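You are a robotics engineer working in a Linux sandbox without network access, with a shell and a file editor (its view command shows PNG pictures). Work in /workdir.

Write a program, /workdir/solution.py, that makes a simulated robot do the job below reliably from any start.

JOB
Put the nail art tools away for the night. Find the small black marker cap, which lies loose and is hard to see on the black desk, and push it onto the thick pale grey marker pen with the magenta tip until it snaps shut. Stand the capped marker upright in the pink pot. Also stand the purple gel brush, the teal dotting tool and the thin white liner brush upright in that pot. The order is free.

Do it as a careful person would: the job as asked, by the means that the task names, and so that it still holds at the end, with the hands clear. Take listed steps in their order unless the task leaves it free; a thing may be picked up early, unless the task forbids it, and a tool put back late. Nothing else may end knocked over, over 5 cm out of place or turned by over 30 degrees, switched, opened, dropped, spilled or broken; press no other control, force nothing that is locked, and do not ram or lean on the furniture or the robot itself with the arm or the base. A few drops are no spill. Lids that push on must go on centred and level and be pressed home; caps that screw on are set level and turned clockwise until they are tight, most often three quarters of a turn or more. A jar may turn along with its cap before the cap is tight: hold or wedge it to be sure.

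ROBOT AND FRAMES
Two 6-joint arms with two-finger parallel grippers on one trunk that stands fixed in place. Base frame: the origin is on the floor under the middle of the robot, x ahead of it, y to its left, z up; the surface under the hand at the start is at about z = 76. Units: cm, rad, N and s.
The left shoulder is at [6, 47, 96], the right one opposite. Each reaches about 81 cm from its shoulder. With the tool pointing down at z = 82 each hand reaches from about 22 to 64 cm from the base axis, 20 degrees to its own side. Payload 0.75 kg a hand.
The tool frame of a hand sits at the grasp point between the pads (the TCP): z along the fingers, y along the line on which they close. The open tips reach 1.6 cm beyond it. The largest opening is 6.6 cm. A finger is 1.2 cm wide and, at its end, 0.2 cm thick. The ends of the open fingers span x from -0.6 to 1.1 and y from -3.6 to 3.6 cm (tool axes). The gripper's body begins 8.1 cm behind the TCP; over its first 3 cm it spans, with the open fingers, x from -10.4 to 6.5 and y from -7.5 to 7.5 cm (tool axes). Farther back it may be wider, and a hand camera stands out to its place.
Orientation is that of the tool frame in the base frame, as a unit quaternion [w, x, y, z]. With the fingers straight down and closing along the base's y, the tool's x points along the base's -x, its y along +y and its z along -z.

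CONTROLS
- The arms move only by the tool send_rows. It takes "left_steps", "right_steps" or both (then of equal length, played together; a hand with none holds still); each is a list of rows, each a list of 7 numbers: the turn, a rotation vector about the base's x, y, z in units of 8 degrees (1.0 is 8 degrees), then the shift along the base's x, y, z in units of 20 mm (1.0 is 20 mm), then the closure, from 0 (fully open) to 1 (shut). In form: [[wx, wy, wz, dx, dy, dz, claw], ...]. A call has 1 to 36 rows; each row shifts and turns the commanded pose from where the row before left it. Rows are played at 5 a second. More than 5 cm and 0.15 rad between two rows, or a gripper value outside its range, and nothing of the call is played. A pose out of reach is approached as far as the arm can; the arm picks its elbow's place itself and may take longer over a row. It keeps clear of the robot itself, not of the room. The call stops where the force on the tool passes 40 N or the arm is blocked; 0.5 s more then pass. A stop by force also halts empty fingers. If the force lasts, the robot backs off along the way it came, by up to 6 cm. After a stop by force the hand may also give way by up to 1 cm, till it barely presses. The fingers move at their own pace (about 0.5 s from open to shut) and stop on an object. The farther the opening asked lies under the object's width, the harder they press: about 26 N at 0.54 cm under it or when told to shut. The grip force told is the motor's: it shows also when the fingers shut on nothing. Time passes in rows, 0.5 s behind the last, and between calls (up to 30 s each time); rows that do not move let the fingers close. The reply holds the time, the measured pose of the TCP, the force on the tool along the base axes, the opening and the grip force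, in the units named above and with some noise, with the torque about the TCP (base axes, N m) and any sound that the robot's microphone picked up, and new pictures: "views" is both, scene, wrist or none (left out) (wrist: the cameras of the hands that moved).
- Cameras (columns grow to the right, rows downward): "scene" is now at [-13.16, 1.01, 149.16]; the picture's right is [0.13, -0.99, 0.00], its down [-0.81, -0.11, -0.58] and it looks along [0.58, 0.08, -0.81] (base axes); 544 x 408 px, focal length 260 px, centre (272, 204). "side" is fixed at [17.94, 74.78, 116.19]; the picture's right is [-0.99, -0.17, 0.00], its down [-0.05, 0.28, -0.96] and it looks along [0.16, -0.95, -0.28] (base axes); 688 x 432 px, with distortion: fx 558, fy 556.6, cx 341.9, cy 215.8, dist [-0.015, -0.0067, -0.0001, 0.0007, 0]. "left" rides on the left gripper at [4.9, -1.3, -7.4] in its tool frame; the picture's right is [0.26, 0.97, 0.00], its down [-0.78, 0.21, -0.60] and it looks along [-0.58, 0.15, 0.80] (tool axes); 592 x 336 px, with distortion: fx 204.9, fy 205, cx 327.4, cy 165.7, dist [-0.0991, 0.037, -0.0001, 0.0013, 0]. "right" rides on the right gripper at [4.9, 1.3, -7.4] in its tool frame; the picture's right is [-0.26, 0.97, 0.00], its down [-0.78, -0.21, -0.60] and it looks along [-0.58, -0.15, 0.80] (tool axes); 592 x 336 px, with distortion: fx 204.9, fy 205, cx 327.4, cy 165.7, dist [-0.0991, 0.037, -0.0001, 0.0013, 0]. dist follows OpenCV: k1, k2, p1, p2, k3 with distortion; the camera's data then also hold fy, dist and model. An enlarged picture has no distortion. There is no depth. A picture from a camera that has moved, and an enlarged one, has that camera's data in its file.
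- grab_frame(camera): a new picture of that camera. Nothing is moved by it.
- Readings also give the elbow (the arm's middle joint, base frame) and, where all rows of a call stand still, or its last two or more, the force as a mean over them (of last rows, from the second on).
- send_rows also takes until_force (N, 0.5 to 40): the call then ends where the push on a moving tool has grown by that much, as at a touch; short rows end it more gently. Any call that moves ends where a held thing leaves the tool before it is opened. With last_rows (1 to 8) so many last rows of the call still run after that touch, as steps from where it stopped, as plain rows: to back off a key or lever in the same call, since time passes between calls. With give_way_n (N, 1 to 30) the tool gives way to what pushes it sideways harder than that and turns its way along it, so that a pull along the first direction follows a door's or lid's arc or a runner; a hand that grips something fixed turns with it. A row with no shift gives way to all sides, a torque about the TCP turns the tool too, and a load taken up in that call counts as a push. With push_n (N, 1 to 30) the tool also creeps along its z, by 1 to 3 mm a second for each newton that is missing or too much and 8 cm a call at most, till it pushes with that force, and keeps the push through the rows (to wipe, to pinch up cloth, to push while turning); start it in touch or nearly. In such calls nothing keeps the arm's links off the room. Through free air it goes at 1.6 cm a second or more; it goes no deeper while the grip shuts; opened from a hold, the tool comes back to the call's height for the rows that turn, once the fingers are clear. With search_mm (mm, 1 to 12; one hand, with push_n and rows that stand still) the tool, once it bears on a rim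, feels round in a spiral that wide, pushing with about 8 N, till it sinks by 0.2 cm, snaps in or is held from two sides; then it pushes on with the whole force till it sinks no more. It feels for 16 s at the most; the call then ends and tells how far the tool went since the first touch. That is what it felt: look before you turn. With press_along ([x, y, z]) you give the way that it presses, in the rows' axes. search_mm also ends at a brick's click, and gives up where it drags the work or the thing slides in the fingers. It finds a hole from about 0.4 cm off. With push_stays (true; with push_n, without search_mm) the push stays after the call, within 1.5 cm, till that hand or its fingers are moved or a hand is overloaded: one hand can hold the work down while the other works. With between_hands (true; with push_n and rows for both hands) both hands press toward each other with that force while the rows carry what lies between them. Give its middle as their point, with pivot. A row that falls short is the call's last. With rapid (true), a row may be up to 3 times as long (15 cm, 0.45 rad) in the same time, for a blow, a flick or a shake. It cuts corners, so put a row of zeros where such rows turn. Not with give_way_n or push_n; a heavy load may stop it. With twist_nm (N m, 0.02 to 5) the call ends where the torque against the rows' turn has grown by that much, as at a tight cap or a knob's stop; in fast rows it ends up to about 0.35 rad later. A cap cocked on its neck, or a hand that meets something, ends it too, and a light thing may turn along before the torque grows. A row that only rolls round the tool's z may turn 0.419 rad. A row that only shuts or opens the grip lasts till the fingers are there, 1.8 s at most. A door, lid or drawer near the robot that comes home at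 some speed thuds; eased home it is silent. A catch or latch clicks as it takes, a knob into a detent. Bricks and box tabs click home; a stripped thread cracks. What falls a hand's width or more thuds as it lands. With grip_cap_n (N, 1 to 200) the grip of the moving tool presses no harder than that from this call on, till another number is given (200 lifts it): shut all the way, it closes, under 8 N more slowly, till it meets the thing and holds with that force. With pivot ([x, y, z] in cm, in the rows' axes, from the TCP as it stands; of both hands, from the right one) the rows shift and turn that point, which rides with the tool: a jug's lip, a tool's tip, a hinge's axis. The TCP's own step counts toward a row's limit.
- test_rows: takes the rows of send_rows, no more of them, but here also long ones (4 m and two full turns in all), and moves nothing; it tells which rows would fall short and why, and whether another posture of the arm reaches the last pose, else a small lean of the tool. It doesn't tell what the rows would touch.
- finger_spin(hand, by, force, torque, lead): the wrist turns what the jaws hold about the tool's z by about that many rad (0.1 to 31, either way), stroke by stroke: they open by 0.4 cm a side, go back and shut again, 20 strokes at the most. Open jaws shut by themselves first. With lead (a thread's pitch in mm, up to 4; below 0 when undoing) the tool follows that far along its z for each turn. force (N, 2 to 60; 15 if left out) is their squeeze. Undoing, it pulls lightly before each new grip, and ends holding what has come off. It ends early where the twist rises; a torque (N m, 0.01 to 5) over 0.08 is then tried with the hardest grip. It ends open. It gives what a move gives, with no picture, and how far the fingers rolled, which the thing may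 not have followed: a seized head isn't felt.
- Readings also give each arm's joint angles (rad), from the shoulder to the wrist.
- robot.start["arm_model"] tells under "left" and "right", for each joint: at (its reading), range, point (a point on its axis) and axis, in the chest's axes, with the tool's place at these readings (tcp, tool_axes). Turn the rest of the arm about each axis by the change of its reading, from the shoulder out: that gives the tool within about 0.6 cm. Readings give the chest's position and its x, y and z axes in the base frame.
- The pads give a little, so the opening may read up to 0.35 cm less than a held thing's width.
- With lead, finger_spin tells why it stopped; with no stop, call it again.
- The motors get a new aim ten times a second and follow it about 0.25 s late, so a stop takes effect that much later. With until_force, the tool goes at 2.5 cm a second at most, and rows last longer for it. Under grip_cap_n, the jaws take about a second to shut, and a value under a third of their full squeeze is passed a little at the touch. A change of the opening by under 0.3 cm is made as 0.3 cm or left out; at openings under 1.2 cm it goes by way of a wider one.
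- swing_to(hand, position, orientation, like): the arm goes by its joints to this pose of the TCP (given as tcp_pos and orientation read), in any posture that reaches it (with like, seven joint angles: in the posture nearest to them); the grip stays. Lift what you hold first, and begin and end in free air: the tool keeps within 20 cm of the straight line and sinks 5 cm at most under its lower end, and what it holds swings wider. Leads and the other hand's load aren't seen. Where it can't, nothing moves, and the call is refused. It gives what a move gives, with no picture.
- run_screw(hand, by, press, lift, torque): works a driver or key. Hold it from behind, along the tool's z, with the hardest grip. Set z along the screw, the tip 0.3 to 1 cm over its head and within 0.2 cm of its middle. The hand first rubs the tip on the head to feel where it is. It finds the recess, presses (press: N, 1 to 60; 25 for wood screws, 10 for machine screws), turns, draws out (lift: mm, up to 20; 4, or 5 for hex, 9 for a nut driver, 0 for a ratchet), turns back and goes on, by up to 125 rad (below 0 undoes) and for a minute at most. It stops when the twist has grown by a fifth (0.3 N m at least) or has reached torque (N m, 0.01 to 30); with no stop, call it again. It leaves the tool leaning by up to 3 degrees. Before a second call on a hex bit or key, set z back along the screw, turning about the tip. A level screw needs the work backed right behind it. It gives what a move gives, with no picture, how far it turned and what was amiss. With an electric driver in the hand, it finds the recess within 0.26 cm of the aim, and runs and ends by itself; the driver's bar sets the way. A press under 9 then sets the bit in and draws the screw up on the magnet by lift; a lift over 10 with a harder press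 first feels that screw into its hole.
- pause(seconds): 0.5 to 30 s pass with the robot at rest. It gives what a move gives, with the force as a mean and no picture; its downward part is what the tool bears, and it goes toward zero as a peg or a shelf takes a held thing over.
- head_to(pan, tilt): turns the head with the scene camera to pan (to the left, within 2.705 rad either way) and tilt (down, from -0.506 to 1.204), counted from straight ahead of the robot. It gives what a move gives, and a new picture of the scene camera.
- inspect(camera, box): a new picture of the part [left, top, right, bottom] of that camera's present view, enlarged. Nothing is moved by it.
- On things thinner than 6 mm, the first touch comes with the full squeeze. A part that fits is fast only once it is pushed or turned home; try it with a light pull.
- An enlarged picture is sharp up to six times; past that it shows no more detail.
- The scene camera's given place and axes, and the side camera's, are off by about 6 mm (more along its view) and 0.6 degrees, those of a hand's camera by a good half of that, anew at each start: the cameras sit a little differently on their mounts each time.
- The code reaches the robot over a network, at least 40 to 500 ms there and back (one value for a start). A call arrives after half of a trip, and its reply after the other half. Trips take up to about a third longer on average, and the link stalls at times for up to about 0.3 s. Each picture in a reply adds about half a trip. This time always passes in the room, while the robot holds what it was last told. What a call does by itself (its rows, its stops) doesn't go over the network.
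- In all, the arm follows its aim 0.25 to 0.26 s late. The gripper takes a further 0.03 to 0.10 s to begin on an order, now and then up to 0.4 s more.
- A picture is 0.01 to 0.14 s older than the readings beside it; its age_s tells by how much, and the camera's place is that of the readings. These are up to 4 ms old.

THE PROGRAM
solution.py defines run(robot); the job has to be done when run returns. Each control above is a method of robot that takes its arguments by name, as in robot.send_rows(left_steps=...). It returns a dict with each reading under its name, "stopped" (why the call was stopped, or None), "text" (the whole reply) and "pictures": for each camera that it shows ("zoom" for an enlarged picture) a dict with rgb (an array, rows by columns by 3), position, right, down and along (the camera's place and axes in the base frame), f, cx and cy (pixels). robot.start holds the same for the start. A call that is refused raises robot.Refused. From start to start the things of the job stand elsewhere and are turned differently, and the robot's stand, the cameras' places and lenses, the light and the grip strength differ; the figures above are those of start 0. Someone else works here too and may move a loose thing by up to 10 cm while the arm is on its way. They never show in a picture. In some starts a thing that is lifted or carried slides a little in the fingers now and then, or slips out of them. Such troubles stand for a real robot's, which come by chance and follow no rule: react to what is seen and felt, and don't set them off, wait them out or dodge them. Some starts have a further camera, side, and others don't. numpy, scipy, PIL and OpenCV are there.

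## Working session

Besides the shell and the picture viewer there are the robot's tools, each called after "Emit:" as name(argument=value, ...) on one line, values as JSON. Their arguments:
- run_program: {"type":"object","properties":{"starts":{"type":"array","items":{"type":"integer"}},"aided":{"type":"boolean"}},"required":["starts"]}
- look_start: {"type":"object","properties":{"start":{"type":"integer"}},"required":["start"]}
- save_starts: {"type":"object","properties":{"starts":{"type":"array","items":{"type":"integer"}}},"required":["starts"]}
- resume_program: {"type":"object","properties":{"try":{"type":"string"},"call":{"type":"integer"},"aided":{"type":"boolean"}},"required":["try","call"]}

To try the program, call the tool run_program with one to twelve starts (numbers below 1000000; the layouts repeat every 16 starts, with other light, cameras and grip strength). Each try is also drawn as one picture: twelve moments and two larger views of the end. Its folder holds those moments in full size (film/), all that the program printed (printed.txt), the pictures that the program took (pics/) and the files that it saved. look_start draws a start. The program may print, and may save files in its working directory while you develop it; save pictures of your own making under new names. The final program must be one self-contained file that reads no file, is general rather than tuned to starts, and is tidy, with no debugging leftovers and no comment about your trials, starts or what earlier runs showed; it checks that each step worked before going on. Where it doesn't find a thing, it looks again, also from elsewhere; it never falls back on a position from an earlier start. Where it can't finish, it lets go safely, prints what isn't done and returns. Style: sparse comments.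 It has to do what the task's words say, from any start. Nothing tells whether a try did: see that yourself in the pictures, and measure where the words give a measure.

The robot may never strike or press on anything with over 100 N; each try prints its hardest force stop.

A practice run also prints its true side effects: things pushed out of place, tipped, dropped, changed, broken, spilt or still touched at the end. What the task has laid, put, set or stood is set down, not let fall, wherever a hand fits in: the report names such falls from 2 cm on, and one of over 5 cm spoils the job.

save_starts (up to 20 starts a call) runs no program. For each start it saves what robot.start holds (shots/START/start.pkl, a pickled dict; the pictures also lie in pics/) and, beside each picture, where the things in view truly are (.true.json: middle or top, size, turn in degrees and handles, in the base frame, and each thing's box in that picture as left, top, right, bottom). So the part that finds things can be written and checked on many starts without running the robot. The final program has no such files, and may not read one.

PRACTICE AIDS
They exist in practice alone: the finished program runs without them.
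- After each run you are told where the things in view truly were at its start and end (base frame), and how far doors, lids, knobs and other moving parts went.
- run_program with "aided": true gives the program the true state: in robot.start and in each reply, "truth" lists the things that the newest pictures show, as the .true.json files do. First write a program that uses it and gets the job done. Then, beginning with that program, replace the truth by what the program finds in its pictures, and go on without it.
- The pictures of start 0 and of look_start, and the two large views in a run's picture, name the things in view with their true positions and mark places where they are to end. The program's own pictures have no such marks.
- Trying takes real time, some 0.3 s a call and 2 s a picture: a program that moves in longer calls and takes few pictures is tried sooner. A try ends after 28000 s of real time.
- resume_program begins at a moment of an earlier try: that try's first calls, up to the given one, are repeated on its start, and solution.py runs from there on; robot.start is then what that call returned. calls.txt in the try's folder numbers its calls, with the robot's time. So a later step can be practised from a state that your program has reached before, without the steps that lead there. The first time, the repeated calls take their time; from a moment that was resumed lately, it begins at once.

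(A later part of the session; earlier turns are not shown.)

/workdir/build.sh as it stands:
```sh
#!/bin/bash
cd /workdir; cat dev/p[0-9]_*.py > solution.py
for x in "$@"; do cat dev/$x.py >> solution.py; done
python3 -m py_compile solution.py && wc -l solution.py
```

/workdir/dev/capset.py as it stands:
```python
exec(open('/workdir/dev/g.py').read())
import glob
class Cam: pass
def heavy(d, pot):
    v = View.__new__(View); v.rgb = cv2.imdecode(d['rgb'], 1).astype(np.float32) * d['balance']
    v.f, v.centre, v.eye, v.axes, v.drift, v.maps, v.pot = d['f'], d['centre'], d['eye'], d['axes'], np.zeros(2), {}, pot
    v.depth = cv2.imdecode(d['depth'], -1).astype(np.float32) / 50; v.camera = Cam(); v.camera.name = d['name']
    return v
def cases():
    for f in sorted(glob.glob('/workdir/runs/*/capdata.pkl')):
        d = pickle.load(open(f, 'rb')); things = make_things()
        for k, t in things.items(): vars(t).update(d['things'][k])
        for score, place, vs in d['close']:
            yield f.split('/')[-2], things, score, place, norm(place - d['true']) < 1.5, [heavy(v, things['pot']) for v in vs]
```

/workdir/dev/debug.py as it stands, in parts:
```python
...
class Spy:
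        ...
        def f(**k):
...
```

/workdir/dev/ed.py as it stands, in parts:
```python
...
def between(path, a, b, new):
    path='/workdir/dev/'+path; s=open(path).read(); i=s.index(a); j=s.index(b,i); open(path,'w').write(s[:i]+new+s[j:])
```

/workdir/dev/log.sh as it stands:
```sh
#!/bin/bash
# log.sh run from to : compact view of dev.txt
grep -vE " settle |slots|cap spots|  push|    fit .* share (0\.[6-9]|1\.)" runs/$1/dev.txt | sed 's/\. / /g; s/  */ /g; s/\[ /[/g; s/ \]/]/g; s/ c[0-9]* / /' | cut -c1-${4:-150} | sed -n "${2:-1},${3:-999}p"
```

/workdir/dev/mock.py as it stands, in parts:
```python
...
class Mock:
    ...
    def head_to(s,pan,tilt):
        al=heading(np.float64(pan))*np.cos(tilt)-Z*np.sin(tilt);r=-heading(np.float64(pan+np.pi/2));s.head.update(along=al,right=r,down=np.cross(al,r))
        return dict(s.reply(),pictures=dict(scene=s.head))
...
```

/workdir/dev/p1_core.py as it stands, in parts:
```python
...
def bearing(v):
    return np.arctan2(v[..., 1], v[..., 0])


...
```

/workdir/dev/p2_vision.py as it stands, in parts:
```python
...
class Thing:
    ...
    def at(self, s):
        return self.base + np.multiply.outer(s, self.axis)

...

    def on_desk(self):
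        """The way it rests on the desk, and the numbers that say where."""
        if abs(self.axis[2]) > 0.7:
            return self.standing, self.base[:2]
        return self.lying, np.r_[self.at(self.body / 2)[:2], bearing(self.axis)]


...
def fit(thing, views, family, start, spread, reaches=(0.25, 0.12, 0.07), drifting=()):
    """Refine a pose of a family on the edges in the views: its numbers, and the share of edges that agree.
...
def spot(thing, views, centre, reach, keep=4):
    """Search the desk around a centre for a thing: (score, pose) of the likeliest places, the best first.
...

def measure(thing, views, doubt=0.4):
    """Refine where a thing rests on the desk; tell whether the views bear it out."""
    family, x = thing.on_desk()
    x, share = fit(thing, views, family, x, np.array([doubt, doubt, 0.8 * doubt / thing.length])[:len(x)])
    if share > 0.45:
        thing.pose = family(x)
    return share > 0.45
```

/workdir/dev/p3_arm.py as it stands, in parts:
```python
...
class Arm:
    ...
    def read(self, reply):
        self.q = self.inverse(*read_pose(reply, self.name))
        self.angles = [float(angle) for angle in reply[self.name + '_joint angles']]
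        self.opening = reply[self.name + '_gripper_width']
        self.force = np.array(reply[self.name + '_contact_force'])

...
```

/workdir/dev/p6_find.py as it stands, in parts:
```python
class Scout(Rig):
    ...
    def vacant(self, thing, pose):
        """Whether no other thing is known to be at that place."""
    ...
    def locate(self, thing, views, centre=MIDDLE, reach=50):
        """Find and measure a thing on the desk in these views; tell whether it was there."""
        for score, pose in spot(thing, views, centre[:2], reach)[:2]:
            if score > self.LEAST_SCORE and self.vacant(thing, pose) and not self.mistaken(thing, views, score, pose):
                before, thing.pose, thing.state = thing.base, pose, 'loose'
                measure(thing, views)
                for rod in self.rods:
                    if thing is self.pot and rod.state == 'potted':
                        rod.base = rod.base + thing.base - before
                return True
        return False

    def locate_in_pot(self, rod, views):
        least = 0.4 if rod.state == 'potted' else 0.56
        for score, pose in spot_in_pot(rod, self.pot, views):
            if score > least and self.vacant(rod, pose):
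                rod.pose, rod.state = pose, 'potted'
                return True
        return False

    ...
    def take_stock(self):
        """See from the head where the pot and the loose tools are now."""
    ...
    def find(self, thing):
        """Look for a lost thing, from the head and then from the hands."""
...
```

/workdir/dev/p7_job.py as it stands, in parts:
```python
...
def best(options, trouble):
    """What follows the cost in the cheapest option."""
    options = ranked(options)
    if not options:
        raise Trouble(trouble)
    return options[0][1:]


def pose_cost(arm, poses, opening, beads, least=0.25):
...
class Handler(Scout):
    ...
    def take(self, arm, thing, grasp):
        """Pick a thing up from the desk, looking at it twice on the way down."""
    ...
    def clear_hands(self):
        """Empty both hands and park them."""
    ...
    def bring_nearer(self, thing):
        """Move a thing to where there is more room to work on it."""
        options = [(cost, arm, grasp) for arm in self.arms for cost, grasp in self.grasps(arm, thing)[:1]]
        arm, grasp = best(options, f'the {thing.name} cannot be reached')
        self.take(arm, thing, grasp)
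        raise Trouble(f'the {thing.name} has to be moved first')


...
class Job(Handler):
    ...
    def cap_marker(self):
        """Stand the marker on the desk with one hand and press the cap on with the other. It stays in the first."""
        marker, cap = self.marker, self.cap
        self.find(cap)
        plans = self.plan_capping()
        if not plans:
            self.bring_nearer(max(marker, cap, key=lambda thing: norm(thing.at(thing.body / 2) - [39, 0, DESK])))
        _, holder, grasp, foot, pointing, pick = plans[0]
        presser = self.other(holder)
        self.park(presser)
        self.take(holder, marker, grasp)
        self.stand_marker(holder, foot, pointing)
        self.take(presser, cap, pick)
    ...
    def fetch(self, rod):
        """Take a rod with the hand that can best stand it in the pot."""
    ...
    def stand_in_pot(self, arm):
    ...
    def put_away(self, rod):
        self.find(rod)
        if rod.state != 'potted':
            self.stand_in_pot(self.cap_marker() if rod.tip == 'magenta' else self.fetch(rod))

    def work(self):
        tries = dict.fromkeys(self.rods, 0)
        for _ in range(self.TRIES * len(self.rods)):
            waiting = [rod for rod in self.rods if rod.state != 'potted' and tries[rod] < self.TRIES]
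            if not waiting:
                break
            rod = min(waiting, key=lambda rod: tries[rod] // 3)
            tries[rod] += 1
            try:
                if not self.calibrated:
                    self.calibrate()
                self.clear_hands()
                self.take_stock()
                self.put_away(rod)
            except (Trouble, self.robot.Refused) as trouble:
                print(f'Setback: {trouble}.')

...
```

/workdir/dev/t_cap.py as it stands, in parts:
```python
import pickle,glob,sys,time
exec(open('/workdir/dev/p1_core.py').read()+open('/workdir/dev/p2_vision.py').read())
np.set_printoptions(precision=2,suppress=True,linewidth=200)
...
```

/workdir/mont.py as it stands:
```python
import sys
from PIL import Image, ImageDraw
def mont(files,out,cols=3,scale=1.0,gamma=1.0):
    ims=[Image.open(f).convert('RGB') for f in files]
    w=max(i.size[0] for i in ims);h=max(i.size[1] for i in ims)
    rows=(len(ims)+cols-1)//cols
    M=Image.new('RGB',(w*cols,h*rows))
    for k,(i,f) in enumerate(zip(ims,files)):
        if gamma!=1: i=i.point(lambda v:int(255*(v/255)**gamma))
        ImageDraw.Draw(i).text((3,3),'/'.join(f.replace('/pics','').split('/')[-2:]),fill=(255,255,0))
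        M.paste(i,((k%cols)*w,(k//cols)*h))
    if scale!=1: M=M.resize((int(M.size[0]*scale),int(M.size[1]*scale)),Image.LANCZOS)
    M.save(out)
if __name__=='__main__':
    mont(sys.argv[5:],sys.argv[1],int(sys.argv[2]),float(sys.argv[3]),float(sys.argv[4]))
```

View /workdir/v/a.png

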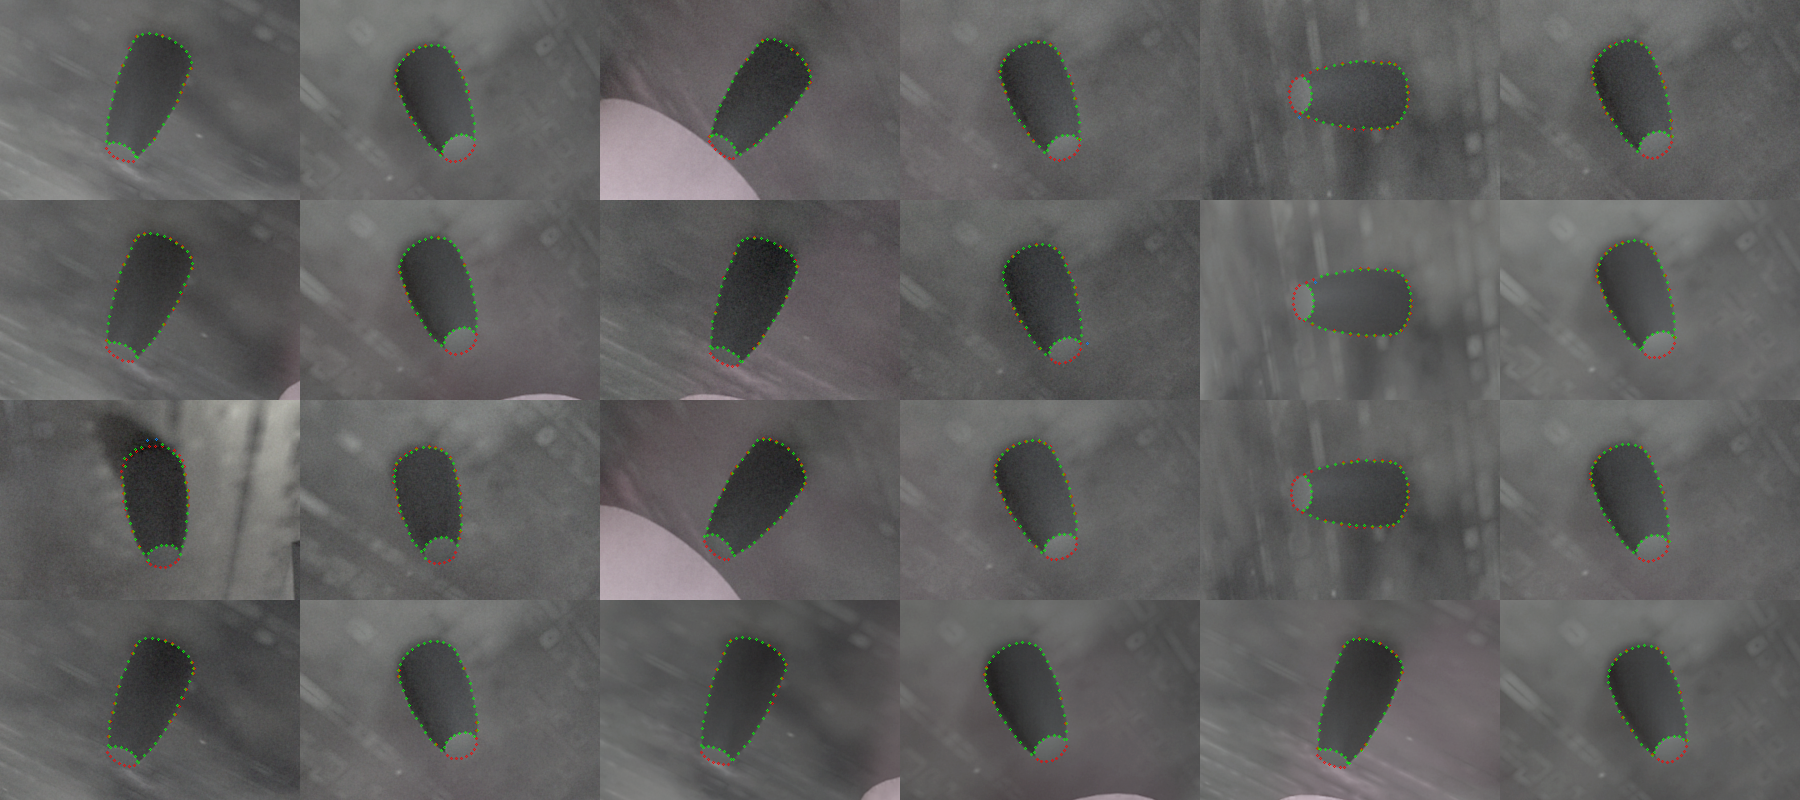

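```bash
cd /workdir && python3 - <<'E'
import sys; sys.path.insert(0,'dev'); from ed import *
sub('p2_vision.py','''    def on_desk(self):
        """The way it rests on the desk, and the numbers that say where."""
        if abs(self.axis[2]) > 0.7:
            return self.standing, self.base[:2]
        return self.lying, np.r_[self.at(self.body / 2)[:2], bearing(self.axis)]
''','''    def on_desk(self, pose=None):
        """The way it rests on the desk, and the numbers that say where."""
        base, axis = pose or self.pose
        if abs(axis[2]) > 0.7:
            return self.standing, base[:2]
        return self.lying, np.r_[(base + axis * self.body / 2)[:2], bearing(axis)]
''')
between('p2_vision.py','def measure(thing, views, doubt=0.4):',None,'') if False else None
s=open('dev/p2_vision.py').read()
i=s.index('def measure(thing, views, doubt=0.4):')
s=s[:i]+'''def fit_on_desk(thing, views, pose, doubt=0.4, drifting=()):
    """Refine where a thing rests on the desk: (share of its edges that agree, pose)."""
    family, x = thing.on_desk(pose)
    x, share = fit(thing, views, family, x, np.array([doubt, doubt, 0.8 * doubt / thing.length])[:len(x)], drifting=drifting)
    return share, family(x)


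def measure(thing, views, doubt=0.4):
    """Correct a thing's place from the views; tell whether they bear it out."""
    share, pose = fit_on_desk(thing, views, thing.pose, doubt)
    if share > 0.45:
        thing.pose = pose
    return share > 0.45


'''
open('dev/p2_vision.py','w').write(s)
sub('p6_find.py','''        """Find and measure a thing on the desk in these views; tell whether it was there."""
''','''        """Find and measure a thing on the desk in these views; tell whether it was there."""
        if thing is self.cap:
            return self.locate_cap(views, centre, reach)
''')
sub('p6_find.py','''    def locate_in_pot(self, rod, views):''','''    def locate_cap(self, views, centre, reach):
        """Tell the cap from shadows and dark grain by its sharp outline all round."""
        cap, drifting = self.cap, views if len(views) > 1 else ()
        fits = [fit_on_desk(cap, views, pose, drifting=drifting) for score, pose in spot(cap, views, centre[:2], reach, 2)
                if score > 0.35 and self.vacant(cap, pose)]
        share, pose = max(fits, key=lambda item: item[0], default=(0, None))
        if share > 0.73:
            cap.pose, cap.state = pose, 'loose'
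        return share > 0.73

    def locate_in_pot(self, rod, views):''')
sub('p7_job.py','''        arm, grasp = best(options, f'the {thing.name} cannot be reached')
        self.take(arm, thing, grasp)
''','''        if not options:
            thing.state = 'lost'
        arm, grasp = best(options, f'the {thing.name} cannot be reached')
        self.take(arm, thing, grasp)
''')
sub('p7_job.py','''        marker, cap = self.marker, self.cap
        self.find(cap)
''','''        marker, cap = self.marker, self.cap
''')
sub('p7_job.py','''        self.find(rod)
        if rod.state != 'potted':
            self.stand_in_pot(self.cap_marker() if rod.tip == 'magenta' else self.fetch(rod))
''','''        bare = rod.tip == 'magenta'
        for thing in [self.cap] * bare + [rod]:
            self.clear_hands()
            self.take_stock()
            self.find(thing)
        if rod.state != 'potted':
            self.stand_in_pot(self.cap_marker() if bare else self.fetch(rod))
''')
sub('p7_job.py','''                self.clear_hands()
                self.take_stock()
                self.put_away(rod)''','''                self.put_away(rod)''')
E
tail -c 300 dev/p2_vision.py; head -c 100 dev/p3_arm.py
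cat > /tmp/b.py <<'E'
exec(open('/workdir/dev/capset.py').read())
T=[];F=[]
for name,things,score,place,true,vs in cases():
    if not vs: continue
    cap=things['cap']
    def go(views,reach):
        for v in views: v.drift=np.zeros(2)
        fits=[fit_on_desk(cap,views,pose,drifting=views if len(views)>1 else ()) for s,pose in spot(cap,views,place[:2],reach,2) if s>.35]
        return sorted([(round(f[0],2),'L' if f[1][1][2]<.7 else 'S') for f in fits],reverse=True) or [(0,'-')]
    cap.base=None; r=go(vs,2.5); cap.pose=(place,Z); one=[go([v],3)[0][0] for v in vs]
    if true: print(name[4:],r,one)
    else: F.append((r[0][0],*one))
F=np.array(F); print('false max',np.sort(F[:,0])[-5:],np.sort(F[:,1:].ravel())[-8:])
E
timeout 550 python3 /tmp/b.py 2>&1 | sed 's/np.float64//g'
```

```text
ting=drifting)
    return share, family(x)


def measure(thing, views, doubt=0.4):
    """Correct a thing's place from the views; tell whether they bear it out."""
    share, pose = fit_on_desk(thing, views, thing.pose, doubt)
    if share > 0.45:
        thing.pose = pose
    return share > 0.45


# ---------------------------------------------------------------- the robot's geometry and its errostart0 [((0.97), 'S'), ((0.49), 'L'), ((0.43), 'L')] [(0.94), (0.91)]
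start13 [((0.97), 'S'), ((0.49), 'L'), ((0.42), 'L')] [(0.91), (0.91)]
start17 [((0.92), 'S'), ((0.66), 'L'), ((0.38), 'L')] [(0.87), (0.94)]
start23 [((0.96), 'S'), ((0.48), 'L'), ((0.45), 'L')] [(0.94), (0.91)]
start25 [((0.96), 'S'), ((0.55), 'L'), ((0.54), 'L')] [(0.91), (0.91)]
start26 [((0.93), 'S'), ((0.65), 'L'), ((0.44), 'L')] [(0.87), (0.94)]
start28 [((0.95), 'S'), ((0.48), 'L'), ((0.43), 'L')] [(0.89), (0.94)]
start29 [((0.96), 'S'), ((0.49), 'L'), ((0.47), 'L')] [(0.94), (0.91)]
start30 [((0.93), 'S'), ((0.49), 'L'), ((0.4), 'L')] [(0.87), (0.94)]
start31 [((0.96), 'S'), ((0.53), 'L'), ((0.49), 'L')] [(0.94), (0.91)]
start7 [((0.97), 'S'), ((0.47), 'L'), ((0.36), 'L')] [(0.91), (0.94)]
start9 [((0.97), 'S'), ((0.52), 'L'), ((0.43), 'L')] [(0.94), (0.94)]
false max [0.58 0.58 0.59 0.62 0.63] [0.54 0.55 0.57 0.57 0.58 0.62 0.64 0.66]
```

```bash
cd /workdir && ./build.sh state debug
```

```text
1823 solution.py
```

Emit:
run_program(starts=[17,23,25,26,28,29,30,31], aided=true)

```text
start 17: the program ran to its end; ended at 470 s after 225 calls; force stops 0; side effects: none; picture: runs/021_start17/film.png
truly, at the start (base frame, cm): marker pen middle [39.1, 0.0, 76.6], turned -90.0 degrees; brush pot middle [51.9, 0.6, 79.8], turned -139.0 degrees; gel brush middle [30.9, 8.0, 76.4], turned -90.0 degrees; dotting tool middle [30.7, -14.0, 76.4], turned -90.0 degrees; liner brush middle [45.7, 12.0, 76.4], turned -90.0 degrees; marker cap middle [45.0, -13.0, 77.1], turned -90.0 degrees; gel polish box lid middle [61.4, -30.8, 77.9], turned to -0.0 degrees (shut 0.0, open 150.0); gel polish box middle [61.6, -30.7, 76.9], turned -72.0 degrees
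truly, at the end (base frame, cm): marker pen middle [53.9, 0.8, 82.3], turned 39.0 degrees; brush pot middle [51.9, 0.6, 79.8], turned -139.0 degrees; gel brush middle [53.1, 2.7, 83.4], turned 2.0 degrees; dotting tool middle [53.2, -1.5, 83.5], turned 14.0 degrees; liner brush middle [51.0, 3.0, 83.5], turned 26.0 degrees; gel polish bottle middle [54.5, -52.7, 78.0], turned -46.0 degrees; gel polish box lid middle [61.4, -30.8, 77.9], turned to -0.0 degrees (shut 0.0, open 150.0); gel polish box middle [61.6, -30.7, 76.9], turned -72.0 degrees; swatch stick middle [57.0, -52.9, 76.2], turned -64.0 degrees; marker cap middle [55.2, 0.9, 87.5], turned -25.0 degrees; brush cap middle [56.6, -58.6, 76.8], turned 16.0 degrees; mixing cup middle [67.9, -28.8, 76.8], turned -90.0 degrees
truly, parts that move: gel polish box lid turns from 0 (shut) to 150 (open) degrees: -0 at the start, -0 to -0 on the way, -0 at the end; nail tip case lid turns from 0 (shut) to 115 (open) degrees: -0 at the start, -0 to -0 on the way, -0 at the end
Setback: the marker is not under the hand.
The marker is capped and all four tools stand in the pot.

start 23: the program ran to its end; ended at 496 s after 226 calls; force stops 0; side effects: none; picture: runs/021_start23/film.png
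truly, at the start (base frame, cm): marker pen middle [39.1, 5.0, 76.6], turned -90.0 degrees; brush pot middle [47.6, -1.1, 79.8], turned 18.0 degrees; gel brush middle [30.9, 13.0, 76.4], turned -90.0 degrees; dotting tool middle [30.7, -9.0, 76.4], turned -90.0 degrees; liner brush middle [45.7, 17.0, 76.4], turned -90.0 degrees; marker cap middle [45.0, -8.0, 77.1], turned -90.0 degrees; gel polish box lid middle [61.4, -25.8, 77.9], turned to -0.0 degrees (shut 0.0, open 150.0); gel polish box middle [61.6, -25.7, 76.9], turned -72.0 degrees; mixing cup middle [67.9, -23.8, 76.8], turned -90.0 degrees
truly, at the end (base frame, cm): marker pen middle [49.3, -1.2, 82.3], turned 114.0 degrees; brush pot middle [47.4, -1.1, 79.8], turned 21.0 degrees; gel brush middle [47.6, -3.6, 83.4], turned -4.0 degrees; dotting tool middle [47.3, 1.5, 83.5], turned 26.0 degrees; liner brush middle [45.5, -2.7, 83.6], turned -17.0 degrees; gel polish bottle middle [54.5, -47.7, 78.0], turned -46.0 degrees; swatch stick middle [57.0, -47.9, 76.2], turned -64.0 degrees; gel polish box lid middle [61.4, -25.8, 77.9], turned to -0.0 degrees (shut 0.0, open 150.0); gel polish box middle [61.6, -25.7, 76.9], turned -72.0 degrees; marker cap middle [50.7, -1.2, 87.4], turned 50.0 degrees; brush cap middle [56.6, -53.6, 76.8], turned 16.0 degrees
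truly, parts that move: gel polish box lid turns from 0 (shut) to 150 (open) degrees: -0 at the start, -0 to -0 on the way, -0 at the end; nail tip case lid turns from 0 (shut) to 115 (open) degrees: -0 at the start, -0 to -0 on the way, -0 at the end
The marker is capped and all four tools stand in the pot.

start 25: the program ran to its end; ended at 411 s after 216 calls; force stops 0; side effects: none; picture: runs/021_start25/film.png
truly, at the start (base frame, cm): marker pen middle [39.1, 5.0, 76.6], turned -90.0 degrees; brush pot middle [54.2, -5.2, 79.8], turned 176.0 degrees; gel brush middle [30.9, 13.0, 76.4], turned -90.0 degrees; dotting tool middle [30.7, -9.0, 76.4], turned -90.0 degrees; liner brush middle [45.7, 17.0, 76.4], turned -90.0 degrees; marker cap middle [45.0, -8.0, 77.1], turned -90.0 degrees; gel polish box lid middle [61.4, -25.8, 77.9], turned to -0.0 degrees (shut 0.0, open 150.0); gel polish box middle [61.6, -25.7, 76.9], turned -72.0 degrees; mixing cup middle [67.9, -23.8, 76.8], turned -90.0 degrees
truly, at the end (base frame, cm): marker pen middle [56.1, -4.5, 82.3], turned 37.0 degrees; brush pot middle [54.2, -5.2, 79.8], turned 176.0 degrees; gel brush middle [52.1, -6.5, 83.3], turned -68.0 degrees; dotting tool middle [53.6, -2.7, 83.5], turned 64.0 degrees; liner brush middle [51.9, -4.4, 83.5], turned -12.0 degrees; gel polish bottle middle [54.5, -47.7, 78.0], turned -46.0 degrees; swatch stick middle [57.0, -47.9, 76.2], turned -64.0 degrees; gel polish box lid middle [61.4, -25.8, 77.9], turned to -0.0 degrees (shut 0.0, open 150.0); gel polish box middle [61.6, -25.7, 76.9], turned -72.0 degrees; brush cap middle [56.6, -53.6, 76.8], turned 16.0 degrees; marker cap middle [57.1, -4.2, 87.5], turned 20.0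 degrees
truly, parts that move: gel polish box lid turns from 0 (shut) to 150 (open) degrees: -0 at the start, -0 to -0 on the way, -0 at the end; nail tip case lid turns from 0 (shut) to 115 (open) degrees: -0 at the start, -0 to -0 on the way, -0 at the end
The marker is capped and all four tools stand in the pot.

start 26: the program ran to its end; ended at 447 s after 250 calls; force stops 0; side effects: none; picture: runs/021_start26/film.png
truly, at the start (base frame, cm): marker pen middle [39.1, -5.0, 76.6], turned -90.0 degrees; brush pot middle [53.8, -3.5, 79.8], turned 52.0 degrees; gel brush middle [30.9, 3.0, 76.4], turned -90.0 degrees; dotting tool middle [30.7, -19.0, 76.4], turned -90.0 degrees; liner brush middle [45.7, 7.0, 76.4], turned -90.0 degrees; marker cap middle [45.0, -18.0, 77.1], turned -90.0 degrees
truly, at the end (base frame, cm): marker pen middle [55.8, -4.2, 82.3], turned 67.0 degrees; brush pot middle [53.8, -3.5, 79.8], turned 52.0 degrees; gel brush middle [55.1, -1.5, 83.2], turned 1.0 degrees; dotting tool middle [51.4, -2.9, 83.5], turned 99.0 degrees; liner brush middle [53.4, -5.9, 83.5], turned 44.0 degrees; gel polish box lid middle [61.4, -35.8, 77.9], turned to -0.0 degrees (shut 0.0, open 150.0); gel polish box middle [61.6, -35.7, 76.9], turned -72.0 degrees; gel polish bottle middle [54.5, -57.7, 78.0], turned -46.0 degrees; marker cap middle [56.9, -4.5, 87.5], turned 65.0 degrees; swatch stick middle [57.0, -57.9, 76.2], turned -64.0 degrees; mixing cup middle [67.9, -33.8, 76.8], turned -90.0 degrees
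truly, parts that move: gel polish box lid turns from 0 (shut) to 150 (open) degrees: -0 at the start, -0 to -0 on the way, -0 at the end; nail tip case lid turns from 0 (shut) to 115 (open) degrees: -0 at the start, -0 to -0 on the way, -0 at the end
The marker is capped and all four tools stand in the pot.

start 28: the program ran to its end; ended at 447 s after 221 calls; force stops 0; side effects: none; picture: runs/021_start28/film.png
truly, at the start (base frame, cm): marker pen middle [39.1, -5.0, 76.6], turned -90.0 degrees; brush pot middle [53.3, -2.7, 79.8], turned -164.0 degrees; gel brush middle [30.9, 3.0, 76.4], turned -90.0 degrees; dotting tool middle [30.7, -19.0, 76.4], turned -90.0 degrees; liner brush middle [45.7, 7.0, 76.4], turned -90.0 degrees; marker cap middle [45.0, -18.0, 77.1], turned -90.0 degrees
truly, at the end (base frame, cm): marker pen middle [55.2, -3.4, 82.3], turned 71.0 degrees; brush pot middle [53.3, -2.7, 79.8], turned -164.0 degrees; gel brush middle [54.9, -0.7, 83.3], turned -10.0 degrees; dotting tool middle [51.0, -3.6, 83.4], turned 85.0 degrees; liner brush middle [52.4, -0.4, 83.6], turned -1.0 degrees; gel polish box lid middle [61.4, -35.8, 77.9], turned to -0.0 degrees (shut 0.0, open 150.0); gel polish box middle [61.6, -35.7, 76.9], turned -72.0 degrees; marker cap middle [56.5, -3.6, 87.5], turned 86.0 degrees; gel polish bottle middle [54.5, -57.7, 78.0], turned -46.0 degrees; swatch stick middle [57.0, -57.9, 76.2], turned -64.0 degrees; mixing cup middle [67.9, -33.8, 76.8], turned -90.0 degrees
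truly, parts that move: gel polish box lid turns from 0 (shut) to 150 (open) degrees: -0 at the start, -0 to -0 on the way, -0 at the end; nail tip case lid turns from 0 (shut) to 115 (open) degrees: -0 at the start, -0 to -0 on the way, -0 at the end
The marker is capped and all four tools stand in the pot.

start 29: the program ran to its end; ended at 496 s after 261 calls; force stops 0; side effects: none; picture: runs/021_start29/film.png
truly, at the start (base frame, cm): marker pen middle [39.1, 10.0, 76.6], turned -90.0 degrees; brush pot middle [51.5, 1.5, 79.8], turned -115.0 degrees; gel brush middle [30.9, 18.0, 76.4], turned -90.0 degrees; dotting tool middle [30.7, -4.0, 76.4], turned -90.0 degrees; liner brush middle [45.7, 22.0, 76.4], turned -90.0 degrees; marker cap middle [45.0, -3.0, 77.1], turned -90.0 degrees; gel polish box lid middle [61.4, -20.8, 77.9], turned to -0.0 degrees (shut 0.0, open 150.0); gel polish box middle [61.6, -20.7, 76.9], turned -72.0 degrees; mixing cup middle [67.9, -18.8, 76.8], turned -90.0 degrees
truly, at the end (base frame, cm): marker pen middle [55.4, -6.8, 82.2], turned 114.0 degrees; brush pot middle [53.6, -7.0, 79.8], turned -115.0 degrees; gel brush middle [51.8, -8.6, 83.4], turned -72.0 degrees; dotting tool middle [53.1, -4.4, 83.5], turned 20.0 degrees; liner brush middle [51.0, -6.6, 83.5], turned -21.0 degrees; gel polish bottle middle [54.5, -42.7, 78.0], turned -46.0 degrees; swatch stick middle [57.0, -42.9, 76.2], turned -64.0 degrees; brush cap middle [56.6, -48.6, 76.8], turned 16.0 degrees; marker cap middle [56.9, -6.7, 87.4], turned 94.0 degrees; gel polish box lid middle [61.4, -20.8, 77.9], turned to -0.0 degrees (shut 0.0, open 150.0); gel polish box middle [61.6, -20.7, 76.9], turned -72.0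 degrees
truly, parts that move: gel polish box lid turns from 0 (shut) to 150 (open) degrees: -0 at the start, -0 to -0 on the way, -0 at the end; nail tip case lid turns from 0 (shut) to 115 (open) degrees: -0 at the start, -0 to -0 on the way, -0 at the end
Setback: the pot is not where it was.
The marker is capped and all four tools stand in the pot.

start 30: the program ran to its end; ended at 684 s after 355 calls; force stops 1, the hardest at 40 N; side effects: none; picture: runs/021_start30/film.png
truly, at the start (base frame, cm): marker pen middle [39.1, -5.0, 76.6], turned -90.0 degrees; brush pot middle [50.6, -7.6, 79.8], turned 98.0 degrees; gel brush middle [30.9, 3.0, 76.4], turned -90.0 degrees; dotting tool middle [30.7, -19.0, 76.4], turned -90.0 degrees; liner brush middle [45.7, 7.0, 76.4], turned -90.0 degrees; marker cap middle [45.0, -18.0, 77.1], turned -90.0 degrees; gel polish box lid middle [61.4, -35.8, 77.9], turned to -0.0 degrees (shut 0.0, open 150.0); gel polish box middle [61.6, -35.7, 76.9], turned -72.0 degrees
truly, at the end (base frame, cm): marker pen middle [52.5, -7.9, 82.2], turned 19.0 degrees; brush pot middle [50.6, -7.6, 79.8], turned 98.0 degrees; gel brush middle [51.8, -5.4, 83.4], turned 19.0 degrees; dotting tool middle [49.4, -5.5, 83.5], turned 61.0 degrees; liner brush middle [49.3, -9.7, 83.5], turned 31.0 degrees; marker cap middle [54.1, -8.2, 87.3], turned -63.0 degrees; gel polish box lid middle [61.4, -35.8, 77.9], turned to -0.0 degrees (shut 0.0, open 150.0); gel polish box middle [61.6, -35.7, 76.9], turned -72.0 degrees; gel polish bottle middle [54.5, -57.7, 78.0], turned -46.0 degrees; swatch stick middle [57.0, -57.9, 76.2], turned -64.0 degrees
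truly, parts that move: gel polish box lid turns from 0 (shut) to 150 (open) degrees: -0 at the start, -0 to -0 on the way, -0 at the end; nail tip case lid turns from 0 (shut) to 115 (open) degrees: -0 at the start, -0 to -0 on the way, -0 at the end
Setback: the cap is not where it was.
Setback: the cap is not where it was.
The marker is capped and all four tools stand in the pot.

start 31: the program ran to its end; ended at 401 s after 239 calls; force stops 0; side effects: none; picture: runs/021_start31/film.png
truly, at the start (base frame, cm): marker pen middle [39.1, 5.0, 76.6], turned -90.0 degrees; brush pot middle [50.8, 1.5, 79.8], turned 176.0 degrees; gel brush middle [30.9, 13.0, 76.4], turned -90.0 degrees; dotting tool middle [30.7, -9.0, 76.4], turned -90.0 degrees; liner brush middle [45.7, 17.0, 76.4], turned -90.0 degrees; marker cap middle [45.0, -8.0, 77.1], turned -90.0 degrees; gel polish box lid middle [61.4, -25.8, 77.9], turned to -0.0 degrees (shut 0.0, open 150.0); gel polish box middle [61.6, -25.7, 76.9], turned -72.0 degrees; mixing cup middle [67.9, -23.8, 76.8], turned -90.0 degrees
truly, at the end (base frame, cm): marker pen middle [52.8, 1.5, 82.3], turned 121.0 degrees; brush pot middle [50.8, 1.5, 79.8], turned 176.0 degrees; gel brush middle [51.3, 3.9, 83.3], turned 19.0 degrees; dotting tool middle [48.5, 2.5, 83.5], turned 94.0 degrees; liner brush middle [48.8, -0.1, 83.6], turned 24.0 degrees; gel polish bottle middle [54.5, -47.7, 78.0], turned -46.0 degrees; gel polish box lid middle [61.4, -25.8, 77.9], turned to -0.0 degrees (shut 0.0, open 150.0); swatch stick middle [57.0, -47.9, 76.2], turned -64.0 degrees; gel polish box middle [61.6, -25.7, 76.9], turned -72.0 degrees; marker cap middle [54.1, 1.5, 87.5], turned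 61.0 degrees; brush cap middle [56.6, -53.6, 76.8], turned 16.0 degrees
truly, parts that move: gel polish box lid turns from 0 (shut) to 150 (open) degrees: -0 at the start, -0 to -0 on the way, -0 at the end; nail tip case lid turns from 0 (shut) to 115 (open) degrees: -0 at the start, -0 to -0 on the way, -0 at the end
The marker is capped and all four tools stand in the pot.
```

```bash
cd /workdir; dev/log.sh 021_start30 30 215 170 | grep -v "pot \[" | head -70
```

```text
[77-85] t200 put_down left
 fit cap share 0.45 x [0.06 -0.08 -0.16] [0 5.] [4 -8.]
 fit cap share 0.42 x [-0.14 0.18 -0.02] [1 4.] [4 -0.]
 fit cap share 0.35 x [0.04 0.07] [2 3.] [5 -4.]
 fit cap share 0.42 x [0.05 0.24] [0 2.] [2 0.]
[96-96] t219 locate False [0.66 0.62] cap
 fit cap share 0.49 x [0.05 -0.04 -0.17] [-9 -2.] [4 -2.]
 fit cap share 0.32 x [0.08 0.03 0.05] [5 -4.] [2 -1.]
 fit cap share 0.30 x [0.15 0.04] [-7 4.] [2 -6.]
[101-101] t232 locate True [0.74 0.45] cap [44.93 -17.61 77.1] ax [0 0 1.] d [-0.07 0.39 0] tilt 0
[88-101] t232 find_cap cap [44.93 -17.61 77.1] ax [0 0 1.] d [-0.07 0.39 0] tilt 0
[103-103] t235 plan_capping 16 cost 5.0 left foot [38 -4 76.] point [-0.17 -0.98 0] pick [1.75 0.25]
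[107-107] t246 locate True [0.8 0.71] marker [34.73 -3.86 76.58] ax [-1 0 0.] d [-0.17 0.24 -0.02] tilt 90
[111-112] t255 grip left 0 -> 1.08
[103-113] t258 take left marker [34.55 -3.89 80.37] ax [-1 0.02 0.01] d [-0.25 0.11 -0.03] tilt 90 grasp [8.2 0.44 0.05] hold [-7.07 0 4.7] [0.9 -0 -0.43]
[115-118] t264 check_hold 0.24 marker [37.95 -4.26 84.87] ax [0.01 -0.01 1] d [-0.15 0.24 -0.03] tilt 1 hold [-7.08 0.13 4.84] [0.91 -0.01 -0.42]
[120-123] t269 check_hold 0.12 marker [37.92 -4.05 81.82] ax [0 0 1.] d [-0.18 0.15 -0.08] tilt 0 hold [-7.01 0.1 4.93] [0.91 -0.01 -0.42]
 fit cap share 0.40 x [-0.11 0.17]
[127-127] t277 locate False [0.88 0.4] cap
[123-127] take TROUBLE the cap is not where it was
[129-132] t282 check_hold 0.07 marker [38.01 -4.27 84.78] ax [0 0 1.] d [-0.19 0.13 -0.12] tilt 0 hold [-7.05 0.16 4.94] [0.91 -0.02 -0.42]
[135-137] t299 let_go left loose
[129-137] t299 put_down left
 fit cap share 0.42 x [-0 0.14 -0.14] [-2 3.] [2 -4.]
 fit cap share 0.51 x [-0.06 0.26 0.06] [2 -7.] [-5 -4.]
 fit cap share 0.39 x [0.04 0.01] [1 -2.] [-2 -3.]
 fit cap share 0.37 x [0.05 0.07] [-7 -4.] [-5 6.]
[148-148] t318 locate False [0.62 0.59] cap
 fit cap share 0.33 x [0.08 -0.01 0.04] [6 -2.] [1 1.]
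 fit cap share 0.45 x [0.13 -0 0] [-7 -2.] [3 -1.]
[153-153] t331 locate True [0.7 0.45] cap [44.94 -17.62 77.1] ax [0 0 1.] d [-0.06 0.38 0] tilt 0
[140-153] t331 find_cap cap [44.94 -17.62 77.1] ax [0 0 1.] d [-0.06 0.38 0] tilt 0
[155-155] t335 plan_capping 16 cost 4.9 left foot [38 -4 76.] point [-0.17 -0.98 0] pick [1.75 0.25]
[159-159] t346 locate True [0.8 0.7] marker [34.79 -4.12 76.58] ax [-1 0 0.] d [-0.21 0.18 -0.02] tilt 90
[163-164] t355 grip left 0 -> 1.08
[155-165] t357 take left marker [34.74 -4.16 80.51] ax [-1 0.01 -0] d [-0.36 0.14 -0.09] tilt 90 grasp [8.2 0.44 0.05] hold [-7.04 0 4.79] [0.9 -0 -0.43]
[167-170] t364 check_hold 0.28 marker [37.99 -4.17 84.69] ax [0.01 0.01 1] d [-0.21 0.13 -0.11] tilt 1 hold [-7.17 0.09 5.02] [0.9 -0.01 -0.44]
[172-175] t368 check_hold 0.06 marker [37.9 -4 81.81] ax [0 -0 1.] d [-0.2 0.1 -0.19] tilt 0 hold [-7.15 0.07 5.07] [0.9 -0.01 -0.43]
 fit cap share 0.36 x [-0.1 0.2]
[179-179] t376 locate True [0.88 0.4] cap [44.83 -17.68 77.1] ax [0 0 1.] d [-0.17 0.32 0] tilt 0
[184-185] t387 grip right 0 -> 1.12
[175-186] t389 take right cap [44.78 -17.79 81.03] ax [0 0 1.] d [-0.22 0.21 -0.07] tilt 0 grasp [1.75 0.25] hold [0.49 -0 1.76] [-0.25 0 -0.97]
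[189-190] t394 sight_seat [-0.09 0.18 0.2] cap [38.02 -4.07 89.65] ax [-0 0 1.] d [-0.28 0.23 -0.05] tilt 0
[192-194] t397 sight_mouth True [-0.06 -0.13 1.46] F [3 3 6.] w 1.12 true [-0.1 -0.1 1.5] tilt 0 0
[198-200] t408 sight_mouth True [-0.12 -0.22 1.51] F [-4 -7 2.] w 1.12 true [-0.1 -0.1 1.5] tilt 0 0
[201-203] t411 sight_mouth True [-0.02 0.01 0.53] F [-12 -15 0.] w 1.12 true [0 0.1 0.6] tilt 0 0
[187-203] t411 start_cap 
 SOUND 206 heard: snap
[203-207] t417 press True r dp [0.08 0.06 0.01] dr 0.004 F [-6 -7 -5] w 1.12
[207-209] t423 let_go right on
[209-211] t423 neck_shows False
[218-219] t442 check_hold 0.20 marker [51.56 -7.97 91] ax [0.18 -0.07 0.98] d [-0.04 0.13 -0] tilt 11 hold [-7.35 0.02 5.05] [0.91 -0.01 -0.42]
 fit pot share 0.54 x [0 0.2]
[227-227] t454 locate False [0.62 0.3] pot
[227-229] t460 let_go left potted
[234-234] t467 locate_in_pot True [0.63 0.62] marker [52.08 -7.55 82.35] ax [0.31 0.01 0.95] d [-0.42 0.45 0.15] tilt 17 butt [0.08 -0.41] lean 18
[240-240] t480 locate True [0.93 0.7] gel brush [30.68 3.29 76.4] ax [-1 -0 0.] d [-0.22 0.29 0] tilt 90
[246-247] t492 grip right 0 -> 0.68
[236-248] t494 take right gel brush [30.52 3.34 80.18] ax [-1 -0.01 0] d [-0.28 0.34 -0.02] tilt 90 grasp [9.2 0.3 -0.05] hold [-8.35 -0 4.21] [0.95 0 -0.3]
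[252-253] t504 check_hold 0.38 gel brush [50.58 -5.11 92.02] ax [0.01 0.21 0.98] d [-0.02 0.39 -0.08] tilt 12 hold [-8.27 0.05 4.58] [0.95 -0.01 -0.32]
[258-260] t517 let_go right potted
 fit pot share 0.57 x [-0.04 0.1]
[265-265] t524 locate_in_pot True [0.73 0.52] marker [51.56 -7.69 81.86] ax [0.49 -0.06 0.87] d [-0.94 0.31 -0.34] tilt 17 butt [-1.62 -0.05] lean 29
[265-265] t524 locate_in_pot True [0.86 0.59] gel brush [51.59 -5.15 83.37] ax [0.13 0.22 0.97] d [-0.21 0.25 0.07] tilt 14 butt [0.49 0.54] lean 15
[270-270] t533 locate True [0.93 0.93] dotting tool [30.57 -18.74 76.4] ax [-1 -0 0.] d [-0.13 0.26 0] tilt 90
[281-282] t550 grip right 0 -> 0.68
[266-283] t552 take right dotting tool [30.29 -18.66 80.1] ax [-1 -0 0.01] d [-0.21 0.24 -0.1] tilt 89 grasp [9.2 0.22 0.1] hold [-8.56 -0 3.45] [0.98 0 -0.22]
[287-288] t560 check_hold 0.15 dotting tool [49.03 -5.38 92.23] ax [-0.12 0.18 0.98] d [-0.17 0.52 -0.07] tilt 12 hold [-8.59 0.06 3.58] [0.98 -0.01 -0.22]
[294-296] t575 let_go right potted
[301-301] t582 locate_in_pot True [0.7 0.68] marker [51.51 -7.71 81.9] ax [0.47 -0.07 0.88] d [-0.99 0.29 -0.3] tilt 17 butt [-1.61 -0.04] lean 29
```

```bash
cd /workdir && R=runs/021_start30; grep -n "STOP\|cap spots\|TROUBLE" $R/dev.txt | cut -c1-220; dev/log.sh 021_start30 | sed -n 14,32p | cut -c1-150; ls $R | grep "cap_" | grep -E "_(07[0-9]|127|179|18[0-4])_" | tr '\n' ' '; python3 mont.py v/m.png 4 0.75 1 $(ls $R/fit_07[0-9]_*cap* $R/fit_127_*cap* $R/fit_179_*cap* $R/fit_18[0-4]_*cap* | head -8)
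```

```text
15:   cap spots 0.62@[ 44.6 -17.5] 0.57@[ 44.7 -18. ]L 0.48@[52.4  8.4]L 0.47@[62.5  2.1]L 0.46@[ 44.5 -16.6]L 0.46@[ 59.3 -25.4]L 0.43@[50.5  8.3]L 0.42@[35.3  4.2]L
16:   cap spots 0.73@[ 44.9 -17.7] 0.53@[ 44.8 -18.3]L 0.39@[ 46.  -17.4]L 0.35@[ 42.4 -20.1]
39:   cap spots 0.85@[ 44.9 -17.8] 0.40@[ 46.4 -15. ]
42:[71-75] take TROUBLE the cap is not where it was
51:   cap spots 0.81@[49.4  6.7]L 0.77@[49.5  4.6]L 0.77@[62.3  0. ]L 0.74@[ 44.4 -17.3] 0.73@[ 44.1 -17.8]L 0.71@[62.3  2.1]L 0.70@[42.6 26.9]L 0.64@[ 45.9 -14.9]L
52:   cap spots 0.66@[50.6  8.4]L 0.62@[52.7  8.3]L 0.49@[51.9  8.2] 0.41@[47.4  8.2]
58:   cap spots 0.74@[ 44.8 -17.7] 0.45@[ 43.9 -17.6]L 0.43@[ 46.  -17.4]L 0.35@[ 42.4 -20. ]
83:   cap spots 0.88@[ 44.8 -17.8] 0.40@[ 41.9 -16.8]
86:[123-127] take TROUBLE the cap is not where it was
95:   cap spots 0.81@[49.6  6.6]L 0.78@[49.5  4.6]L 0.76@[62.3  0. ]L 0.75@[ 44.4 -17.3] 0.73@[ 44.1 -17.8]L 0.70@[42.7 26.9]L 0.70@[62.3  2.1]L 0.65@[ 45.9 -14.9]L
96:   cap spots 0.62@[50.7  8.1]L 0.59@[46.9  8.2]L 0.43@[47.4  8.4] 0.38@[47.6  4.1]
102:   cap spots 0.70@[ 44.8 -17.7] 0.45@[ 46.  -17.4]L 0.43@[ 43.9 -17.4]L 0.20@[ 43.5 -17.2]
126:   cap spots 0.88@[ 44.8 -17.8] 0.40@[ 42.  -16.9]
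217:  STOP 319 stopped in row 2 (right hand): the force on the tool passed its limit at 40 N (the readings are from after the stop); the commanded pose is now the measured one
[36-36] t108 locate True [0.96 0.51] pot [50 -7.29 79.75] ax [0 0 1.] d [-0.6 0.31 -0.05] tilt 0
 fit cap share 0.34 x [0.11 0.01 0.1] [5 -2.] [2 -1.]
[44-44] t124 locate True [0.73 0.53] cap [44.94 -17.6 77.1] ax [0 0 1.] d [-0.06 0.4 0] tilt 0
[36-44] t124 find_cap cap [44.94 -17.6 77.1] ax [0 0 1.] d [-0.06 0.4 0] tilt 0
[46-46] t128 locate True [0.96 0.96] pot [50 -7.29 79.75] ax [0 0 1.] d [-0.6 0.31 -0.05] tilt 0
[46-46] t128 plan_capping 16 cost 5.2 left foot [38 -4 76.] point [-0.17 -0.98 0] pick [1.75 0.25]
[50-50] t139 locate True [0.8 0.74] marker [38.93 -4.8 76.58] ax [-1 -0 0.] d [-0.17 0.2 -0.02] tilt 90
[59-60] t156 grip left 0 -> 1.08
[46-61] t158 take left marker [38.93 -4.82 80.45] ax [-1 -0.01 0] d [-0.37 0.18 0.05] tilt 90 grasp [8.2 0.44 0.1] hold [-6.96 0 4.79] [0.9 0 -0.43]
[63-66] t166 check_hold 0.28 marker [38.11 -4.06 84.64] ax [0.02 0 1] d [-0.19 0.14 -0.06] tilt 1 hold [-7.05 0.09 5.04] [0.9 -0.01 -0.43]
[68-71] t171 check_hold 0.07 marker [37.97 -4.11 81.96] ax [-0 0 1.] d [-0.23 0.19 -0.14] tilt 1 hold [-7.1 0.15 5.05] [0.9 -0.01 -0.43]
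 fit cap share 0.23 x [-0.03 -0.01]
[75-75] t178 locate False [0.85 0.4] cap
[71-75] take TROUBLE the cap is not where it was
[77-80] t184 check_hold 0.11 marker [38.02 -4.16 84.95] ax [0 0.01 1] d [-0.18 0.04 -0.15] tilt 0 hold [-7.04 0.11 5.13] [0.9 -0.01 -0.43]
[83-85] t200 let_go left loose
[77-85] t200 put_down left
[88-88] t206 locate True [0.96 0.96] pot [50 -7.29 79.75] ax [0 0 1.] d [-0.6 0.31 -0.05] tilt 0
 fit cap share 0.45 x [0.06 -0.08 -0.16] [0 5.] [4 -8.]
fit_075_022_cap_right.jpg fit_075_023_cap_right.jpg fit_127_053_cap_right.jpg fit_127_054_cap_right.jpg fit_153_070_cap_right.jpg fit_153_071_cap_right.jpg fit_153_072_cap_right.jpg fit_179_082_cap_right.jpg fit_179_083_cap_right.jpg fit_182_084_cap_right.jpg 
```

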